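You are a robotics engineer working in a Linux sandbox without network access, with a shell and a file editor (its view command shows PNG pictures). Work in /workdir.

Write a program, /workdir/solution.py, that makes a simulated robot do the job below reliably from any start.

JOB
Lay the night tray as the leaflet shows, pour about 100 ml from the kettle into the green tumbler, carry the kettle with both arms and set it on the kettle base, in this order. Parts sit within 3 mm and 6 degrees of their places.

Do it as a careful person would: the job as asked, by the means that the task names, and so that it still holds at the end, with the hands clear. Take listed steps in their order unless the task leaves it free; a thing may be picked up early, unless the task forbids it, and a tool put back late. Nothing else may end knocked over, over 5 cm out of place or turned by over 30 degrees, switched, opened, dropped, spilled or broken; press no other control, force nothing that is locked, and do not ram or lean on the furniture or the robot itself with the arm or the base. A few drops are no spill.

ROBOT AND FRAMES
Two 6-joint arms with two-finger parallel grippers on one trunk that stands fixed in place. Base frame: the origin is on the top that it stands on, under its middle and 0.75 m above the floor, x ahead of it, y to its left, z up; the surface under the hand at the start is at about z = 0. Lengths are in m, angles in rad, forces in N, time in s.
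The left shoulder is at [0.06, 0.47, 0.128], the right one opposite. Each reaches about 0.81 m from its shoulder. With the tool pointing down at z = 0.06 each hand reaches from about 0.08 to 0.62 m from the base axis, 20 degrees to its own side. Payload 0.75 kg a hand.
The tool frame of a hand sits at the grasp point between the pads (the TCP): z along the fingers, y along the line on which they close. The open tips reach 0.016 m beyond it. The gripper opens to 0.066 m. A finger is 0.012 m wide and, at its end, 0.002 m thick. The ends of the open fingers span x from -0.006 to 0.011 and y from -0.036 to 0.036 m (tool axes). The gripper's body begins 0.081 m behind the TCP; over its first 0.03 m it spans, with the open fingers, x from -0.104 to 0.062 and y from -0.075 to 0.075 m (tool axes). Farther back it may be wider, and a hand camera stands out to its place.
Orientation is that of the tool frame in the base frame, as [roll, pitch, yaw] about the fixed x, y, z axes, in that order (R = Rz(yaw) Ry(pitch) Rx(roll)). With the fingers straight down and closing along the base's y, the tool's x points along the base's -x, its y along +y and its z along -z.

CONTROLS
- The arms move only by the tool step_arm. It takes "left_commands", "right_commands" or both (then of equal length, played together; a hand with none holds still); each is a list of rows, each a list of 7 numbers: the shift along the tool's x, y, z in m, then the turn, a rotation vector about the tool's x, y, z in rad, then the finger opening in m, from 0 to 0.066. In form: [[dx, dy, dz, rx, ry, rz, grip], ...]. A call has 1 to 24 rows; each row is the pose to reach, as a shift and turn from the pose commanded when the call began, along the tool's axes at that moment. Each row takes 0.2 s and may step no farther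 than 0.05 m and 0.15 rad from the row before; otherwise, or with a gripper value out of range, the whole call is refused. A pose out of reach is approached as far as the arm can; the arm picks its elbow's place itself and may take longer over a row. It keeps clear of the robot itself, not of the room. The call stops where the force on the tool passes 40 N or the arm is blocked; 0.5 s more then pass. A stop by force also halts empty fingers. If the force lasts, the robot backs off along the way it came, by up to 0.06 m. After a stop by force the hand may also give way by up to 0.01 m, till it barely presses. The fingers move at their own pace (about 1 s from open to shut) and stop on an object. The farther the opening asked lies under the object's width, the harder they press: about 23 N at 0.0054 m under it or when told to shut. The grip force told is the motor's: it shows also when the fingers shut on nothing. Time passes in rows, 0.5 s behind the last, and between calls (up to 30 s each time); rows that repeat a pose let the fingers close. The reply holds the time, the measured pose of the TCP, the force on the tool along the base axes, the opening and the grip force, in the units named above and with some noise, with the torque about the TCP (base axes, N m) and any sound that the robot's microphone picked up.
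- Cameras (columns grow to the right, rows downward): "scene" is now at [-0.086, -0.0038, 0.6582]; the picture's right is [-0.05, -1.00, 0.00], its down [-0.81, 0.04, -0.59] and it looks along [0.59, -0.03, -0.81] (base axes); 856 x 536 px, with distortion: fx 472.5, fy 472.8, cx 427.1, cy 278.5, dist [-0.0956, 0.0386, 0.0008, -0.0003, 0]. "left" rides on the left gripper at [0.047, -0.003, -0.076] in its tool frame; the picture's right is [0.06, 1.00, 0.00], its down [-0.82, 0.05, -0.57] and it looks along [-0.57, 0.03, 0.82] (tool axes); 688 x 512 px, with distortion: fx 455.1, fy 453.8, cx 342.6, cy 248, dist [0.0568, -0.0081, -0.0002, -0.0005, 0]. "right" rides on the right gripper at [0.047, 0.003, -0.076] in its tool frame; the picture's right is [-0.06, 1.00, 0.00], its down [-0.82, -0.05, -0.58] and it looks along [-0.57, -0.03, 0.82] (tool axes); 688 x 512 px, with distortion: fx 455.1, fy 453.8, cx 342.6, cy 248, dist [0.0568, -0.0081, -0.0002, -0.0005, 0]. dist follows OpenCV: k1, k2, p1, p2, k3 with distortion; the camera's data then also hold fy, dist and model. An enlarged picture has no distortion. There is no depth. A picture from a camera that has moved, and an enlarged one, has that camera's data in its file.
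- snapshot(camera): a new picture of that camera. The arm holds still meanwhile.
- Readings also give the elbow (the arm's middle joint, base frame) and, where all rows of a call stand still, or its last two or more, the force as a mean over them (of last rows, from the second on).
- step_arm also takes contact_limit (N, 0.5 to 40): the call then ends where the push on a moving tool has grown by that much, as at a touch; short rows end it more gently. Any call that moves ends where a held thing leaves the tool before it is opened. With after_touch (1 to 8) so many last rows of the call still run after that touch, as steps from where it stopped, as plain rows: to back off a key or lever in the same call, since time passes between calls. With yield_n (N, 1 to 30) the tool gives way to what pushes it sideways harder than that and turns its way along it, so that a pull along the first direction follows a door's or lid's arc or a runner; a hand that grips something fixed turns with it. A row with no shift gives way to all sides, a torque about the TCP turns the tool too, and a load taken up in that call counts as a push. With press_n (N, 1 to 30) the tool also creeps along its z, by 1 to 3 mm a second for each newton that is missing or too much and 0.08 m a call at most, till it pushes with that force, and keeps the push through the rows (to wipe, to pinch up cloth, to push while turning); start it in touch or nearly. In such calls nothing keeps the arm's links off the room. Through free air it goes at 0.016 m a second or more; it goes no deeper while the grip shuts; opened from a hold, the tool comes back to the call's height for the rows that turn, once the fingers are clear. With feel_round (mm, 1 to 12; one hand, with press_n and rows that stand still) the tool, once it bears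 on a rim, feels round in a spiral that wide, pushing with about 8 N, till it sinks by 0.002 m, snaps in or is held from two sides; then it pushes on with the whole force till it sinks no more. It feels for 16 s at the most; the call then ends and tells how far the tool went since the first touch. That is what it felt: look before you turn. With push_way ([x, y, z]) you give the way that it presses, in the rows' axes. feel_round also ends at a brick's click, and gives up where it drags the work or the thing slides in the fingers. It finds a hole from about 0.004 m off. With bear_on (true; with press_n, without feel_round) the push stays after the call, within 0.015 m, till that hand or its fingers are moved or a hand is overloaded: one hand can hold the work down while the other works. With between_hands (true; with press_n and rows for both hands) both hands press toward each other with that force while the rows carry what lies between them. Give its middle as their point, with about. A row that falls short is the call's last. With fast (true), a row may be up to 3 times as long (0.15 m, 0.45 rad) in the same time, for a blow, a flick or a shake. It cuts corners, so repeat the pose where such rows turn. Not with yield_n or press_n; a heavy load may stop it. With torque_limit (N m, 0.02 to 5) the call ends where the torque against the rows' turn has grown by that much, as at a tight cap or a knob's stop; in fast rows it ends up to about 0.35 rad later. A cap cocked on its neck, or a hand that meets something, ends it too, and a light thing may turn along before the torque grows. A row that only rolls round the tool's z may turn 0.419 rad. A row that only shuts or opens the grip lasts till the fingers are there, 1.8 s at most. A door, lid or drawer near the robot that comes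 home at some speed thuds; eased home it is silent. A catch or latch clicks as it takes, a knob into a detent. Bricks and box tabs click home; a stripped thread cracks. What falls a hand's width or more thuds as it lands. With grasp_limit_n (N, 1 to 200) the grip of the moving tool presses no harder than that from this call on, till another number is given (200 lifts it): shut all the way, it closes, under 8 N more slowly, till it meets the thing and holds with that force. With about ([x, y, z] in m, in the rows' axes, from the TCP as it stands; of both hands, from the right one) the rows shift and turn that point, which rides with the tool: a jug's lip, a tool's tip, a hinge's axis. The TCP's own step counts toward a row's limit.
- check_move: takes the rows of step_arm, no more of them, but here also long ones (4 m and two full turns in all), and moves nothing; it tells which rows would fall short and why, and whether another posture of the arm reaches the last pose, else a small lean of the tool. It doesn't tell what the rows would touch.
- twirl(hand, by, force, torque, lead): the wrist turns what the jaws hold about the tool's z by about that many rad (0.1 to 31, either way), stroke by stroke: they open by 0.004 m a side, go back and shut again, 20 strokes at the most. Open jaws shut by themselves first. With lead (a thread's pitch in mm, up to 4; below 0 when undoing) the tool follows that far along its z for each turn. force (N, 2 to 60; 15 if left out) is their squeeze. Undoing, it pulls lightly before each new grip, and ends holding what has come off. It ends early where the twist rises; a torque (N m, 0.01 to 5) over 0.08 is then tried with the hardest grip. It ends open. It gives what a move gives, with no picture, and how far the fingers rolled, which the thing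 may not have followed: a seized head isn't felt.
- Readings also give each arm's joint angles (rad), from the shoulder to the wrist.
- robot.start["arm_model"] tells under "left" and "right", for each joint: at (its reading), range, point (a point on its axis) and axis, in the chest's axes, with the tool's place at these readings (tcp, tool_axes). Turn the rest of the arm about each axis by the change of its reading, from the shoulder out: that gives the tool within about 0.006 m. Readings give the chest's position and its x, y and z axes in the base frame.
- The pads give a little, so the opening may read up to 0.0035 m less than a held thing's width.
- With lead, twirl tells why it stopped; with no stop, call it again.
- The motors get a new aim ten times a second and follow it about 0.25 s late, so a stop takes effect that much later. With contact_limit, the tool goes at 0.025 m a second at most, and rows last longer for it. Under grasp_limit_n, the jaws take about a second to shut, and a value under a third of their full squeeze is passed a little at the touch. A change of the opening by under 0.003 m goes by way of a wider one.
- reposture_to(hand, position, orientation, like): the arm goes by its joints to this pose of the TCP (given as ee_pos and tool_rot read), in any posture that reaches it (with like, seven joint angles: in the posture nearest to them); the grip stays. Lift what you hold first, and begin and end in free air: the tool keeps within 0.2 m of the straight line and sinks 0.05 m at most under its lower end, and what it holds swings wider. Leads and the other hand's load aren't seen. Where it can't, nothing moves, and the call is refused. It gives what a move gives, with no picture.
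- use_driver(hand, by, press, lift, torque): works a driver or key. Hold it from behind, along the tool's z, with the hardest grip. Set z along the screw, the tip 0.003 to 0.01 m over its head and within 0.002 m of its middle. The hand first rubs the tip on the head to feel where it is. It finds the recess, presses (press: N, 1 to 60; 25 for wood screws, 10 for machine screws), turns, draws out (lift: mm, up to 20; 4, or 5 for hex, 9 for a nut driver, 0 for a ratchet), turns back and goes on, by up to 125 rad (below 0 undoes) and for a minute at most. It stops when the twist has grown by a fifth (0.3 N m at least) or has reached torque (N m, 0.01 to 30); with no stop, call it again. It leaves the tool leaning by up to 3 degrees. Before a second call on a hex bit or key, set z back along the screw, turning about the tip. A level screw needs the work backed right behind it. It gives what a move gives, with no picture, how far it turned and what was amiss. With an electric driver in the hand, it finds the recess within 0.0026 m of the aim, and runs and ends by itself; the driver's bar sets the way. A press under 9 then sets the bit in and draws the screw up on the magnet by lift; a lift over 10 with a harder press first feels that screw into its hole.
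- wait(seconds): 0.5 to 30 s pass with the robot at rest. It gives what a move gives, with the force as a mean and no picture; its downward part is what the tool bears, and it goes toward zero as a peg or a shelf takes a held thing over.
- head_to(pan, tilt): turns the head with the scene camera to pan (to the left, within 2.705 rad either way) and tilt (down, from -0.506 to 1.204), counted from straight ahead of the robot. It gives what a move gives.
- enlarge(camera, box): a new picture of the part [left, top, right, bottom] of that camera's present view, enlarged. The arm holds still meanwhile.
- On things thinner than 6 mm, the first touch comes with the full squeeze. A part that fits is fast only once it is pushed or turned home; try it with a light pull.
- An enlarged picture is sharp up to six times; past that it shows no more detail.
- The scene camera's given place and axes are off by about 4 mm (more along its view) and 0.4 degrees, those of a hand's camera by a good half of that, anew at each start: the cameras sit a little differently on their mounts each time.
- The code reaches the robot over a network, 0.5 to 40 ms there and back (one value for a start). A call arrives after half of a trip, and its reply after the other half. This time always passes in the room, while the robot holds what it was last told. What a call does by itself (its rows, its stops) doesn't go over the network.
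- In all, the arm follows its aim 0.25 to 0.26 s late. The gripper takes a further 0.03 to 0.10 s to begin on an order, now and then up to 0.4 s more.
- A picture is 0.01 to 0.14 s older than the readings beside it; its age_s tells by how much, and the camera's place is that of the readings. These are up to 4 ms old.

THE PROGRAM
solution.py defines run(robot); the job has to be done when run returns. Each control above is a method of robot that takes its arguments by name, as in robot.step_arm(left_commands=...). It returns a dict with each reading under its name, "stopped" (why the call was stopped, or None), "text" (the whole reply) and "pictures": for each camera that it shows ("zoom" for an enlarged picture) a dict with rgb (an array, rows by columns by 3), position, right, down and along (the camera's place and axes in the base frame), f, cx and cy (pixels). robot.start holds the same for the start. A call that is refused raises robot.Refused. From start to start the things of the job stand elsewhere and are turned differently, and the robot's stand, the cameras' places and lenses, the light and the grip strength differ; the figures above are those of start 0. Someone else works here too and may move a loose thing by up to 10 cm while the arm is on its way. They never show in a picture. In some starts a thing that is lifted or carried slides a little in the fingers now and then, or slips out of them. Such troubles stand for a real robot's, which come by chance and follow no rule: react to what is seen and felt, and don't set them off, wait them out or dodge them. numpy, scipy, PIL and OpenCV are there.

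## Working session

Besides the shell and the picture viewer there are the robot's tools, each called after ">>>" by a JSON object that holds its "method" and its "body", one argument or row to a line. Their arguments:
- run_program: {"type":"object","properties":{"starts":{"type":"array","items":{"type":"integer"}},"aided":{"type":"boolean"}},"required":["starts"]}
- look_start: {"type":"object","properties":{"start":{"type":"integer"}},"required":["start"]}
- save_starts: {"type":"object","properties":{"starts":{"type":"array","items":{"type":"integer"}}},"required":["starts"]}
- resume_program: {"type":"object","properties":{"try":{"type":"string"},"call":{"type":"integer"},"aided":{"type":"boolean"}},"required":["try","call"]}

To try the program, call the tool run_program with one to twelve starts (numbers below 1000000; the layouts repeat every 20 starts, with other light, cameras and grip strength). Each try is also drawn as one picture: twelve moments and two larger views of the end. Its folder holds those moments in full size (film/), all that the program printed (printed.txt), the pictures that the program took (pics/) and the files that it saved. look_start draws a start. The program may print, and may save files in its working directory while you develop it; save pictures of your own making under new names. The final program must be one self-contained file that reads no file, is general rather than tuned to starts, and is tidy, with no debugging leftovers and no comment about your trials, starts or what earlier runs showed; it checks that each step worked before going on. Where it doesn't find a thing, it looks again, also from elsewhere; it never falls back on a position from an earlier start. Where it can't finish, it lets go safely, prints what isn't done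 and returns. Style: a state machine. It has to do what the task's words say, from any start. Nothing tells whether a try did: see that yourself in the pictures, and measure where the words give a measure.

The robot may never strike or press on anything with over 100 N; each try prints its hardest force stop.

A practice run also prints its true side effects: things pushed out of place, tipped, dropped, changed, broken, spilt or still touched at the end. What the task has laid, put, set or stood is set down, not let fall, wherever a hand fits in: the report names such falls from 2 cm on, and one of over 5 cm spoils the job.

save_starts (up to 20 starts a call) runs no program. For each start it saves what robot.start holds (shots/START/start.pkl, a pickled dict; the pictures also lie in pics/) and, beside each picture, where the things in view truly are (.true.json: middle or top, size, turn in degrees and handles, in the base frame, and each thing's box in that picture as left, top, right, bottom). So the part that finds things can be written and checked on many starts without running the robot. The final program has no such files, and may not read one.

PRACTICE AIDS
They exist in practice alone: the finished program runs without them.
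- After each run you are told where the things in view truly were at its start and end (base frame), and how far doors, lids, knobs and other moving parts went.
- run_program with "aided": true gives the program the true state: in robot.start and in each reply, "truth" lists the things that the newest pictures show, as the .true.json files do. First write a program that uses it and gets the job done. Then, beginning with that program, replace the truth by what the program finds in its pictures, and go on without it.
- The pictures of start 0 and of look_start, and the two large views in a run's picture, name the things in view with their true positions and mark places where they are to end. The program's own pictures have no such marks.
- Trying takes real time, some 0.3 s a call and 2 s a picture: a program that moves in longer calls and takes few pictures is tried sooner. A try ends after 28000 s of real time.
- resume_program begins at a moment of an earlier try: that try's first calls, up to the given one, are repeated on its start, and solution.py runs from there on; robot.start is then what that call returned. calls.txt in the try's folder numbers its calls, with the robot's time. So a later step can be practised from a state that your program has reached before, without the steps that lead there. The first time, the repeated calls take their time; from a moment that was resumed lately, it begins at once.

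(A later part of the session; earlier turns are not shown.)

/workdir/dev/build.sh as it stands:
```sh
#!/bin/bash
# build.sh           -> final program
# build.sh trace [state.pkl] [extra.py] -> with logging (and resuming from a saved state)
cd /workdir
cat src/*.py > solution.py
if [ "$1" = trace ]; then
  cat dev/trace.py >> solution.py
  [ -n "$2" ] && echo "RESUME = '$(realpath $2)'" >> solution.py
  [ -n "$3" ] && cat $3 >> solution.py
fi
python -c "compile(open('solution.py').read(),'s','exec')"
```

```bash
cd /workdir; dev/build.sh; tail -1 runs/029_start159/trace.txt; grep -n "real" runs/029_start159/trace.txt | awk 'NR%8==0' | cut -c1-90; sed -n '/GRASP_KETTLE/,$p' runs/029_start159/trace.txt | grep -v "flow False" | cut -c1-215 | head -150
```

```text
 625 END clock841 real2675 cpu130
30:  74 REACH card holder clock156 real225 cpu29
52: 104 CHOOSE card holder clock202 real317 cpu33
73: 125 LOOK card clock233 real378 cpu36
96: 149 RELEASE honey jar clock275 real470 cpu50
122: 174 LOOK tin clock320 real554 cpu58
151: 208 CARRY tin clock387 real687 cpu82
175: 238 LIFT honey jar clock437 real785 cpu87
198: 263 GRASP tumbler clock471 real861 cpu92
223: 293 REACH_KETTLE tumbler clock507 real943 cpu95
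357: 461 MEASURE tumbler clock652 real2097 cpu112
423: 547 RETURN_KETTLE tumbler clock754 real2439 cpu121
467: 603 SET_DOWN tumbler clock816 real2609 cpu128
 303 GRASP_KETTLE tumbler clock533 real985 cpu100
 305    grip (0.0,) ['36.6 28.7N', '32.8 28.4N']
 308    match kettle q0.47 w0.00 seen1262 [0.6 0.2 2.4]mm [-0.1  0.4 -0. ]deg
 309    carry 0.0 felt0.9 t536.5 miss [-0.  1.  2.  0.  0.  2.] off [-0.  0.  1.  0.  0.  1.] w [36.6, 32.8] F [-7.  7. -8.  1. -2. -3.] [([0.483, 0.208, 0.108], -93.0, 1)]
 310    carry 0.0 felt0.8 t537.3 miss [ 0.  0.  5.  1. -0.  5.] off [-0.  0.  3.  1.  0.  3.] w [36.6, 32.8] F [-7. 11. -8.  2. -5. -6.] [([0.482, 0.209, 0.109], -93.0, 1)]
 311    carry 0.0 felt0.8 t538.2 miss [-0.  1.  1.  1. -1.  1.] off [-0.  1.  3.  1. -0.  3.] w [36.6, 32.8] F [ -8.  12. -11.   1.  -6.  -5.] [([0.482, 0.209, 0.12], -93.0, 1)]
 312    carry 0.0 felt0.6 t539.1 miss [-0.  1.  1.  0. -1.  1.] off [-0.  1.  3.  1. -0.  4.] w [36.4, 32.8] F [ -7.  12. -10.  -1.  -7.  -5.] [([0.483, 0.209, 0.127], -93.0, 1)]
 313    carry 0.0 felt0.6 t539.9 miss [-1.  1. -0.  0. -1.  1.] off [-1.  1.  3.  1. -1.  4.] w [36.4, 32.8] F [-7. 10. -9.  3. -1. -7.] [([0.483, 0.209, 0.133], -93.0, 1)]
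 314    carry 0.0 felt0.9 t540.6 miss [-1.  1.  2. -0. -0.  2.] off [-1.  1.  4.  1. -1.  5.] w [36.6, 32.8] F [  6.   2.   4.   4.  -2. -12.] [([0.483, 0.209, 0.131], -93.0, 1)]
 317    match kettle q0.47 w0.00 seen1259 [-2.   0.1  3. ]mm [-0.1  1.4 -0.7]deg
 317 BRING_KETTLE tumbler clock541 real1016 cpu100
 319    carry 4.4 felt4.6 t542.8 miss [ 0.  0.  2.  1. -1.  2.] off [-1.  2.  5.  1. -1.  7.] w [36.6, 32.8] F [ 8. -0. -3.  5.  0. -5.] [([0.474, 0.203, 0.129], -93.0, 5)]
 320    carry 8.9 felt9.2 t544.6 miss [-0.  0.  0.  1. -0.  1.] off [-1.  2.  5.  2. -1.  7.] w [36.6, 32.6] F [ 8.  0. -4.  6.  2. -5.] [([0.457, 0.191, 0.136], -93.0, 9)]
 321    TROUBLE the kettle has slid in the hands
 321 RECOVER tumbler clock547 real1033 cpu101
 321 STEADY_KETTLE tumbler clock547 real1033 cpu101
 325    match kettle q0.49 w0.00 seen1100 [ 2.1 -2.4 -0.6]mm [-1.2 -0.5  0.1]deg
 328    match kettle q0.51 w0.00 seen1082 [ 1.9 -6.6 -2.6]mm [-1.3 -0.5  3.2]deg
 328    match kettle q0.53 w0.00 seen996 [ 7.9 -6.6  3. ]mm [-0.8 -0.4 -0.4]deg
 328    match kettle q0.53 w0.00 seen996 [ 7.9 -6.6  3. ]mm [-0.8 -0.4 -0.4]deg
 328    match kettle q0.52 w0.00 seen1005 [ 7.4 -6.5  2.6]mm [-0.7 -0.3 -0.6]deg
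 328    match kettle q0.50 w0.00 seen1075 [ 2.1 -4.6 -0.9]mm [-0.9 -0.3  2.1]deg
 328    match kettle q0.51 w0.00 seen1079 [ 4.8 -4.5 -1.7]mm [-1.4 -1.8  1.7]deg
 328    match kettle q0.56 w0.00 seen951 [ 7.7 -8.  -2.2]mm [-1.6 -0.7  3.5]deg
 328    match kettle q0.56 w0.00 seen951 [ 7.7 -8.  -2.2]mm [-1.6 -0.7  3.5]deg
 328    match kettle q0.51 w0.00 seen1085 [ 3.1 -4.  -5. ]mm [-1.9 -1.1  0.9]deg
 328    match kettle q0.51 w0.00 seen1100 [ 2.7 -2.6 -1.1]mm [-1.3 -0.6  0. ]deg
 328    match kettle q0.52 w0.00 seen1133 [ 1.2 -5.5 -4.6]mm [-1.6 -0.9  3.5]deg
 328    match kettle q0.49 w0.00 seen1045 [ 7.2 -8.2 -0.6]mm [-1.3 -1.8  1.3]deg
 329    carry 13.0 felt14.2 t551.8 miss [ 1.  1. -2. -0.  2. -3.] off [-0.  3.  4.  2. -0.  5.] w [36.4, 31.2] F [  8.  -1.  -4.  -5. -11.  -1.] [([0.433, 0.175, 0.145], -93.0, 15)]
 332    match kettle q0.54 w0.00 seen913 [-1.   4.9  0.4]mm [ 0.2  0.3 -3.2]deg
 335    match kettle q0.56 w0.00 seen980 [-3.4  1.2  1.1]mm [-0.3  0.1 -0.4]deg
 335    match kettle q0.56 w0.00 seen980 [-3.4  1.2  1.1]mm [-0.3  0.1 -0.4]deg
 335    match kettle q0.49 w0.00 seen1076 [-7.2  5.9 -2.3]mm [-0.6 -0.4 -2.1]deg
 335    match kettle q0.55 w0.00 seen969 [-3.   2.  -0.1]mm [-0.1  0.2 -0.4]deg
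 335    match kettle q0.43 w0.00 seen1124 [-2.9  1.3 -5.5]mm [-2.1 -2.2 -2.6]deg
 335    match kettle q0.53 w0.00 seen1017 [-2.7 -1.  -3.4]mm [-0.2  0.2 -0.8]deg
 335    match kettle q0.55 w0.00 seen908 [0.6 4.3 0.9]mm [ 0.2  0.2 -3.5]deg
 335    match kettle q0.51 w0.00 seen1066 [-6.2  5.  -0.6]mm [-0.3 -0.1 -2.8]deg
 335    match kettle q0.45 w0.00 seen999 [ 2.  -0.2  2.3]mm [-0.9 -1.9 -3.2]deg
 335    match kettle q0.48 w0.00 seen1043 [-6.3  2.4 -1.9]mm [ 0.1  0.6 -1.4]deg
 335    match kettle q0.52 w0.00 seen931 [1.  1.7 3.4]mm [ 0.5  0.6 -4. ]deg
 335    match kettle q0.54 w0.00 seen1015 [-2.7 -1.9 -2.9]mm [-0.4 -0.2 -0.2]deg
 336    carry 13.0 felt13.9 t555.4 miss [ 1. -1. -2.  1. -0. -3.] off [ 0.  2.  3.  2. -0.  4.] w [36.4, 31.2] F [ -7.   6. -10.  -3.  -7.  -0.] [([0.43, 0.177, 0.147], -90.0, 14)]
 336 BRING_KETTLE tumbler clock555 real1078 cpu105
 338    carry 17.5 felt17.8 t558.0 miss [-2.  1.  2. -2. -0.  3.] off [-1.  3.  4.  1. -0.  6.] w [36.4, 31.2] F [ 5. -3. -4.  6.  5. -4.] [([0.396, 0.151, 0.159], -88.0, 18)]
 339    carry 22.0 felt22.5 t561.0 miss [-1. -0.  1. -1. -1.  1.] off [-2.  2.  5.  1. -1.  6.] w [36.4, 31.2] F [ 7. -4. -3.  6.  4. -4.] [([0.354, 0.122, 0.184], -86.0, 23)]
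 340    carry 26.5 felt26.7 t563.7 miss [-1.  0. -1. -1. -1. -0.] off [-2.  3.  4. -0. -1.  6.] w [36.4, 31.0] F [ 5. -4. -2.  4.  4. -4.] [([0.317, 0.094, 0.206], -85.0, 27)]
 341    carry 31.0 felt31.0 t565.9 miss [-1.  0. -1. -1. -1.  0.] off [-3.  3.  3. -1. -2.  6.] w [36.4, 30.8] F [ 3. -6. -1.  4.  4. -5.] [([0.288, 0.074, 0.215], -83.0, 32)]
 342    carry 35.5 felt35.8 t567.4 miss [-0.  1. -1. -0.  0.  0.] off [-3.  3.  3. -1. -1.  6.] w [36.4, 30.8] F [ 4. -6. -1.  4.  6. -5.] [([0.27, 0.061, 0.219], -83.0, 36)]
 343    carry 40.0 felt40.0 t568.7 miss [ 1.  0. -0.  1. -0.  1.] off [-2.  3.  3. -0. -2.  7.] w [36.4, 30.8] F [ 4. -7. -2.  4.  6. -4.] [([0.257, 0.054, 0.219], -82.0, 41)]
 346    match kettle q0.50 w0.00 seen903 [-0.2  4.1  0.6]mm [ 0.4 -0.8 -0.3]deg
 347 TILT tumbler clock569 real1124 cpu106
 349    carry 44.0 felt44.8 t570.4 miss [1. 1. 1. 1. 1. 0.] off [-1.  4.  3. -0. -1.  7.] w [36.4, 30.8] F [ 3. -7. -2.  1.  2. -6.] [([0.255, 0.052, 0.22], -82.0, 45)]
 352    level -44 0ml t572.2
 353    carry 48.0 felt49.3 t573.7 miss [ 0.  1. -2.  0.  1. -3.] off [-1.  4.  2.  0. -0.  6.] w [36.4, 30.6] F [ 3. -9. -2. -3. -2. -6.] [([0.255, 0.052, 0.215], -82.0, 49)]
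 356    level -45 0ml t575.5
 357    carry 51.6 felt52.9 t576.9 miss [ 1. -1. -1.  1. -0. -2.] off [-1.  4.  2.  1. -1.  5.] w [36.4, 30.6] F [  3. -10.  -2.  -4.   0.  -4.] [([0.255, 0.055, 0.208], -81.0, 53)]
 360    level -45 0ml t578.7
 361    carry 54.8 felt55.8 t579.9 miss [ 0. -0.  1.  0.  0.  0.] off [-0.  4.  2.  1. -1.  5.] w [36.4, 30.6] F [  3. -10.  -2.  -2.   0.  -4.] [([0.255, 0.056, 0.203], -82.0, 56)]
 364    level -45 0ml t581.7
 365    carry 57.7 felt58.7 t583.2 miss [-0. -0.  0.  0. -0. -0.] off [-0.  4.  3.  1. -1.  5.] w [36.4, 30.6] F [  3. -12.  -2.  -2.   1.  -5.] [([0.255, 0.059, 0.202], -82.0, 59)]
 368    level -45 0ml t585.0
 369    carry 60.2 felt60.9 t586.4 miss [ 1. -1. -0.  1. -1. -0.] off [-0.  4.  3.  1. -1.  5.] w [36.4, 30.6] F [  3. -10.  -2.  -3.   1.  -6.] [([0.255, 0.061, 0.203], -82.0, 61)]
 372    level -45 0ml t588.2
 373    carry 62.5 felt63.1 t589.6 miss [-0. -0.  0. -0. -0.  0.] off [-0.  4.  3.  1. -1.  5.] w [36.4, 30.4] F [  4. -10.  -2.  -3.   1.  -6.] [([0.255, 0.063, 0.2], -82.0, 63)]
 376    level -45 0ml t591.4
 377    carry 64.6 felt65.2 t592.9 miss [-1. -0. -0. -0. -0. -0.] off [-0.  4.  2.  1. -1.  5.] w [36.4, 30.6] F [  3. -10.  -2.  -3.  -0.  -6.] [([0.255, 0.065, 0.2], -82.0, 66)]
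 380    level -45 0ml t594.7
 381    carry 66.4 felt66.8 t596.1 miss [ 0. -1.  0.  0. -1.  1.] off [-0.  3.  2.  1. -2.  5.] w [36.4, 30.6] F [  3. -12.  -2.  -3.   3.  -7.] [([0.254, 0.068, 0.201], -82.0, 67)]
 384    level -45 0ml t597.9
 385    carry 68.1 felt68.2 t599.1 miss [ 0. -0. -1.  0. -0.  0.] off [-0.  3.  2.  2. -2.  6.] w [36.4, 30.6] F [  3. -12.  -2.  -4.   2.  -7.] [([0.254, 0.069, 0.203], -81.0, 69)]
 388    level -45 0ml t601.0
 389    carry 69.8 felt70.1 t602.2 miss [-0. -0. -1.  0. -0.  0.] off [-0.  3.  1.  2. -2.  6.] w [36.4, 30.6] F [  3. -10.  -2.  -4.   0.  -7.] [([0.254, 0.071, 0.207], -82.0, 71)]
 392    level -45 0ml t604.0
 393    carry 71.5 felt71.6 t605.2 miss [-0. -0. -0.  0.  0.  1.] off [-0.  3.  1.  2. -2.  6.] w [36.4, 30.6] F [  4. -10.   0.  -4.   1.  -8.] [([0.254, 0.073, 0.209], -82.0, 72)]
 396    level -45 0ml t607.0
 397    carry 73.2 felt73.4 t608.0 miss [ 0. -1. -1.  0. -1. -0.] off [-0.  2.  0.  2. -2.  6.] w [36.4, 30.6] F [  3. -11.  -1.  -5.   3.  -8.] [([0.254, 0.076, 0.213], -82.0, 74)]
 400    flow True seen0.80 q25 0.0035 n [551, 321, 169, 67]
 400 FILL tumbler clock610 real1364 cpu109
 401    level -30 0ml t609.9
 402    carry 73.8 felt73.9 t610.8 miss [ 0. -0. -0. -0.  0.  1.] off [-0.  2.  0.  2. -2.  7.] w [36.4, 30.6] F [  6.  -9.  -0.  -5.   1. -10.] [([0.254, 0.076, 0.213], -82.0, 75)]
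 404    level -19 0ml t612.1
 406    level -10 0ml t613.5
 408    level -7 0ml t614.9
 410    level -7 0ml t616.2
 411    carry 74.4 felt74.6 t617.0 miss [-0. -1. -2. -1. -1. -0.] off [-0.  2. -1.  2. -2.  6.] w [36.4, 30.6] F [  3.  -9.   0.  -5.  -0. -10.] [([0.254, 0.077, 0.215], -82.0, 75)]
 413    level -3 0ml t618.4
 415    level 4 0ml t619.8
 417    level 9 0ml t621.1
 419    level 13 5ml t622.6
 421    level 21 19ml t624.0
 423    level 21 19ml t625.4
 424    carry 75.0 felt75.0 t626.2 miss [ 0. -0. -0. -0. -0.  1.] off [ 0.  2. -1.  2. -3.  7.] w [36.6, 30.6] F [ 3. -8. -1. -2.  1. -8.] [([0.254, 0.078, 0.215], -82.0, 76)]
 426    level 23 23ml t627.5
 427    carry 75.6 felt75.3 t628.3 miss [-0.  0. -1. -1.  1.  1.] off [ 0.  2. -2.  1. -2.  8.] w [36.4, 30.6] F [  4.  -9.   1.  -4.   1. -10.] [([0.254, 0.078, 0.217], -82.0, 76)]
 429    level 26 28ml t629.6
 431    level 29 34ml t631.0
 433    level 36 47ml t632.4
 435    level 38 50ml t633.8
 437    level 39 52ml t635.2
 438    carry 76.2 felt76.3 t636.1 miss [ 0.  0. -1.  0.  0.  0.] off [ 0.  2. -2.  1. -2.  8.] w [36.4, 30.6] F [  4.  -9.   0.  -4.  -0. -10.] [([0.254, 0.079, 0.218], -81.0, 77)]
 440    level 43 60ml t637.5
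 442    level 44 62ml t638.9
 443    carry 76.8 felt77.0 t639.7 miss [ 0. -1. -1.  0. -0. -0.] off [ 0.  2. -3.  2. -2.  8.] w [36.4, 30.6] F [  3. -11.   1.  -5.   2.  -9.] [([0.253, 0.08, 0.22], -82.0, 78)]
 445    level 49 71ml t641.0
 447    level 51 75ml t642.4
 449    level 53 79ml t643.8
 451    level 54 81ml t645.2
 452    carry 77.4 felt77.8 t646.0 miss [ 1. -0. -0.  0. -0.  0.] off [ 1.  1. -3.  2. -2.  8.] w [36.4, 30.6] F [  3. -10.   2.  -4.   1. -10.] [([0.254, 0.08, 0.22], -84.0, 79)]
 454    level 57 87ml t647.3
 456    level 59 91ml t648.7
 458    level 60 93ml t650.1
 459    carry 78.0 felt78.7 t651.1 miss [ 0. -0. -1.  0. -0. -1.] off [ 1.  1. -4.  2. -3.  8.] w [36.4, 30.6] F [ 5. -7.  2. -5. -0. -9.] [([0.254, 0.081, 0.222], -83.0, 80)]
 461    level 65 103ml t652.4
 461 MEASURE tumbler clock652 real2097 cpu112
 462    carry 71.5 felt72.7 t654.2 miss [ 0. -1.  1. -0. -1.  0.] off [ 1.  1. -3.  2. -3.  8.] w [36.4, 30.6] F [-1.  0. -3.  4. 10. -7.] [([0.254, 0.072, 0.209], -81.0, 73)]
 463    carry 71.5 felt72.5 t655.0 miss [ 0.  0.  1. -0.  0.  0.] off [ 1.  1. -3.  2. -3.  8.] w [36.4, 30.6] F [-2.  0. -3.  4. 11. -6.] [([0.254, 0.071, 0.209], -81.0, 73)]
 465    level 66 105ml t657.5
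 465 RETURN_KETTLE tumbler clock658 real2142 cpu112
 466    carry 66.9 felt67.7 t659.3 miss [ 1. -0.  1.  0. -0.  1.] off [ 2.  1. -2.  2. -3.  8.] w [36.4, 30.4] F [-1. -2. -3.  4. 12. -7.] [([0.253, 0.067, 0.201], -80.0, 68)]
 467    carry 62.2 felt63.7 t661.5 miss [-0.  0.  1. -1.  0. -1.] off [ 2.  1. -2.  1. -3.  8.] w [36.4, 30.4] F [-3. -2. -4.  4. 10. -5.] [([0.255, 0.061, 0.2], -81.0, 64)]
 468    carry 57.5 felt59.5 t663.4 miss [-2.  1.  1. -2.  1. -2.] off [ 1.  1. -1.  0. -2.  7.] w [36.4, 30.4] F [-3.  1. -5.  3.  9. -5.] [([0.256, 0.056, 0.203], -81.0, 60)]
 469    carry 52.8 felt55.2 t664.9 miss [-1. -0.  0. -1.  1. -3.] off [ 0.  1. -1. -0. -2.  5.] w [36.4, 30.4] F [-2.  1. -6.  4.  8. -4.] [([0.256, 0.053, 0.206], -81.0, 56)]
 470    carry 48.1 felt50.4 t666.7 miss [ 1. -0.  1.  0.  1. -2.] off [ 1.  1. -0. -0. -1.  4.] w [36.4, 30.4] F [-3.  5. -8.  3.  5. -4.] [([0.255, 0.051, 0.213], -81.0, 51)]
 471    carry 43.4 felt45.4 t668.2 miss [-1. -0.  0. -1.  1. -2.] off [-0.  1.  0. -1. -1.  3.] w [36.4, 30.4] F [-2.  6. -9.  4.  4. -4.] [([0.257, 0.05, 0.221], -82.0, 46)]
 472    carry 38.7 felt40.6 t669.5 miss [ 0.  0. -0.  0.  1. -2.] off [ 0.  1. -0. -1.  0.  2.] w [36.4, 30.4] F [-3.  8. -8. -2. -5. -2.] [([0.259, 0.051, 0.22], -82.0, 41)]
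 473    carry 34.1 felt35.6 t670.9 miss [-0.  0.  1.  0.  2. -1.] off [ 0.  2.  0. -1.  1.  1.] w [36.4, 30.4] F [ -4.   8. -10.  -2.  -7.  -2.] [([0.272, 0.059, 0.217], -82.0, 36)]
 474    carry 29.4 felt31.0 t672.6 miss [-1. -1.  1. -0.  0. -1.] off [-0.  1.  1. -1.  1.  1.] w [36.4, 30.4] F [ -4.   9. -10.  -3. -10.  -2.] [([0.295, 0.076, 0.212], -83.0, 31)]
 475    carry 24.7 felt26.1 t675.0 miss [-1. -1.  0. -1.  0. -1.] off [-0.  0.  1. -1.  1.  0.] w [36.4, 30.0] F [ -5.   9. -10.  -1. -10.  -0.] [([0.328, 0.1, 0.197], -85.0, 26)]
 476    carry 20.0 felt21.3 t678.0 miss [ 2.  0. -1.  1.  1. -2.] off [ 0.  0.  1. -0.  2. -1.] w [36.4, 30.0] F [-4.  6. -7. -3. -8. -1.] [([0.367, 0.129, 0.175], -87.0, 22)]
 479    match kettle q0.51 w0.00 seen934 [-0.9 -4.6  1.5]mm [-1.3  0.6  0.7]deg
 480    carry 16.0 felt16.2 t681.1 miss [ 1.  0.  0.  1. -1.  1.] off [ 1.  1.  1. -0.  2. -0.] w [36.4, 29.8] F [-6.  7. -9. -3. -8. -0.] [([0.406, 0.157, 0.153], -89.0, 17)]
 481    carry 12.0 felt11.7 t683.4 miss [ 0.  1. -0. -0. -0.  1.] off [ 1.  2.  1. -0.  1.  1.] w [36.4, 29.8] F [ -6.  10. -10.  -4. -10.   1.] [([0.437, 0.179, 0.14], -91.0, 13)]
 482    carry 8.0 felt7.7 t685.4 miss [ 1.  1.  0.  1. -1.  1.] off [2. 2. 1. 0. 1. 1.] w [36.4, 29.8] F [ -9.   9.  -9.  -4. -10.  -1.] [([0.459, 0.195, 0.135], -92.0, 9)]
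 483    carry 4.0 felt3.6 t686.9 miss [ 1.  1. -0.  1. -1.  1.] off [2. 3. 1. 1. 0. 2.] w [36.4, 29.8] F [ -8.   8.  -9.  -3. -10.   0.] [([0.473, 0.204, 0.129], -93.0, 6)]
 484    carry 0.0 felt0.4 t688.2 miss [ 1.  1.  1.  1. -1.  2.] off [ 3.  3.  1.  1. -0.  3.] w [36.4, 29.8] F [ -8.   9.  -9.  -4. -11.  -0.] [([0.482, 0.209, 0.13], -93.0, 2)]
 484 SET_DOWN tumbler clock688 real2251 cpu113
 485    carry -3.0 felt0.5 t689.0 miss [ 1.  1. -1.  1. -1. -0.] off [ 3.  4.  1.  2. -1.  2.] w [36.4, 29.8] F [ 6. -2. -3. -4. -9.  0.] [([0.482, 0.209, 0.124], -93.0, 2)]
 488    match kettle q0.51 w0.00 seen1074 [ 5.9 -0.4 -0.4]mm [-0.5 -1.8 -1.5]deg
 489    carry -3.0 felt0.8 t690.5 miss [ 0.  0.  0. -0.  0.  0.] off [ 4.  4.  1.  2. -0.  3.] w [36.4, 29.6] F [-1.  3. -2. -4. -9.  1.] [([0.484, 0.211, 0.122], -92.0, 1)]
 492    match kettle q0.52 w0.00 seen1027 [ 0.8  0.2 -0.8]mm [-0.1  0.3  0. ]deg
 493    carry -3.0 felt0.6 t691.5 miss [-0.  1.  1. -1.  1.  1.] off [3. 5. 1. 1. 0. 3.] w [36.4, 29.6] F [ -9.  10. -10.  -3. -11.  -1.] [([0.485, 0.212, 0.123], -92.0, 1)]
 496    match kettle q0.49 w0.00 seen1098 [-1.4 -2.9 -2.7]mm [-0.7 -0.2  0.8]deg
 497    carry -3.0 felt0.6 t692.5 miss [-1. -1.  2. -2. -1.  2.] off [ 3.  4.  2.  0. -1.  4.] w [36.4, 29.6] F [-8.  8. -9.  8.  2. -5.] [([0.488, 0.213, 0.126], -93.0, 1)]
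 500    match kettle q0.52 w0.00 seen1149 [-2.7 -2.1 -1.9]mm [-0.4 -0.1  2.2]deg
 501    carry -3.0 felt0.8 t694.3 miss [ 0. -0.  2.  0. -0.  2.] off [ 3.  4.  3.  0. -1.  5.] w [36.4, 29.6] F [-8. 11. -9.  8.  2. -5.] [([0.487, 0.209, 0.128], -96.0, 1)]
 504    match kettle q0.52 w0.00 seen1119 [1.3 0.4 1. ]mm [-0.2  0.2 -0.4]deg
 505    carry -6.0 felt1.1 t695.6 miss [1. 0. 1. 0. 1. 0.] off [ 3.  4.  4.  0. -0.  6.] w [36.4, 29.6] F [  6.  -1.  -2.  -3. -13.   0.] [([0.487, 0.209, 0.121], -95.0, 1)]
 506    carry -8.5 felt1.0 t696.3 miss [ 0.  1. -0. -0.  1. -0.] off [3. 4. 4. 0. 0. 6.] w [36.4, 29.6] F [ 6. -1. -2. -1. -9. -2.] [([0.488, 0.209, 0.116], -95.0, 1)]
```

```bash
cd /workdir; dev/build.sh; cp solution.py dev/solution_030.py; md5sum solution.py; awk 'length>120' solution.py | wc -l; diff dev/solution_027.py solution.py; grep -c "pickle\|open(" solution.py
```

```text
f391a13c435ecea366ebb01b34e8bd99  solution.py
0
197,198c197,198
< JOINT_LOW = np.array([-2.0, -1.1, 0.25, -2.85, 0.22, -3.0])
< JOINT_HIGH = np.array([2.0, 1.18, 2.75, 2.85, 2.14, 3.0])
---
> JOINT_LOW = np.array([-2.5, -1.1, 0.25, -2.85, 0.22, -3.0])
> JOINT_HIGH = np.array([2.5, 1.18, 2.75, 2.85, 2.14, 3.0])
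215a216
> ARM_BASES = [drum(115, 0, 90).at(shift([0.06, y, 0])) for y in (-0.47, 0.47)]  # as the robot itself has them
335c336
<         its mast, and goes by the readings for that."""
---
>         its mast and the arms' bases, and goes by the readings for that."""
340c341
<         tool, avoided = links[..., 6, :, :], [*solids, *keep_out]
---
>         tool, as_read, avoided = links[..., 6, :, :], self.ideal_tool(q), [*solids, *keep_out]
344c345,346
<              (np.concatenate(limbs, -2), avoided, 0.045), (placed(self.ideal_tool(q), HAND_POINTS), [MAST], 0.007))])
---
>              (np.concatenate(limbs, -2), avoided, 0.045), (placed(as_read, HAND_POINTS), [MAST], 0.007),
>              (placed(as_read, tips), ARM_BASES, 0.0))])
2345c2347,2349
<         """Finds how the kettle hangs now, and rights it so far that no water runs."""
---
>         """Rights the kettle so far that no water runs, and finds how it hangs now.
> 
>         If it is less tilted than was thought, it may have been so at the last dry stage as well."""
2346a2351,2352
>         if carrier.stage > self.dry_stage and not carrier.free_arms():
>             carrier.move(self.dry_stage)
2350a2357
>             thought = lean(carrier.felt())
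2351a2359
>             self.dry_stage = max(self.dry_stage - max(thought - lean(self.kettle.pose), 0) / DEG, READY)
0
```

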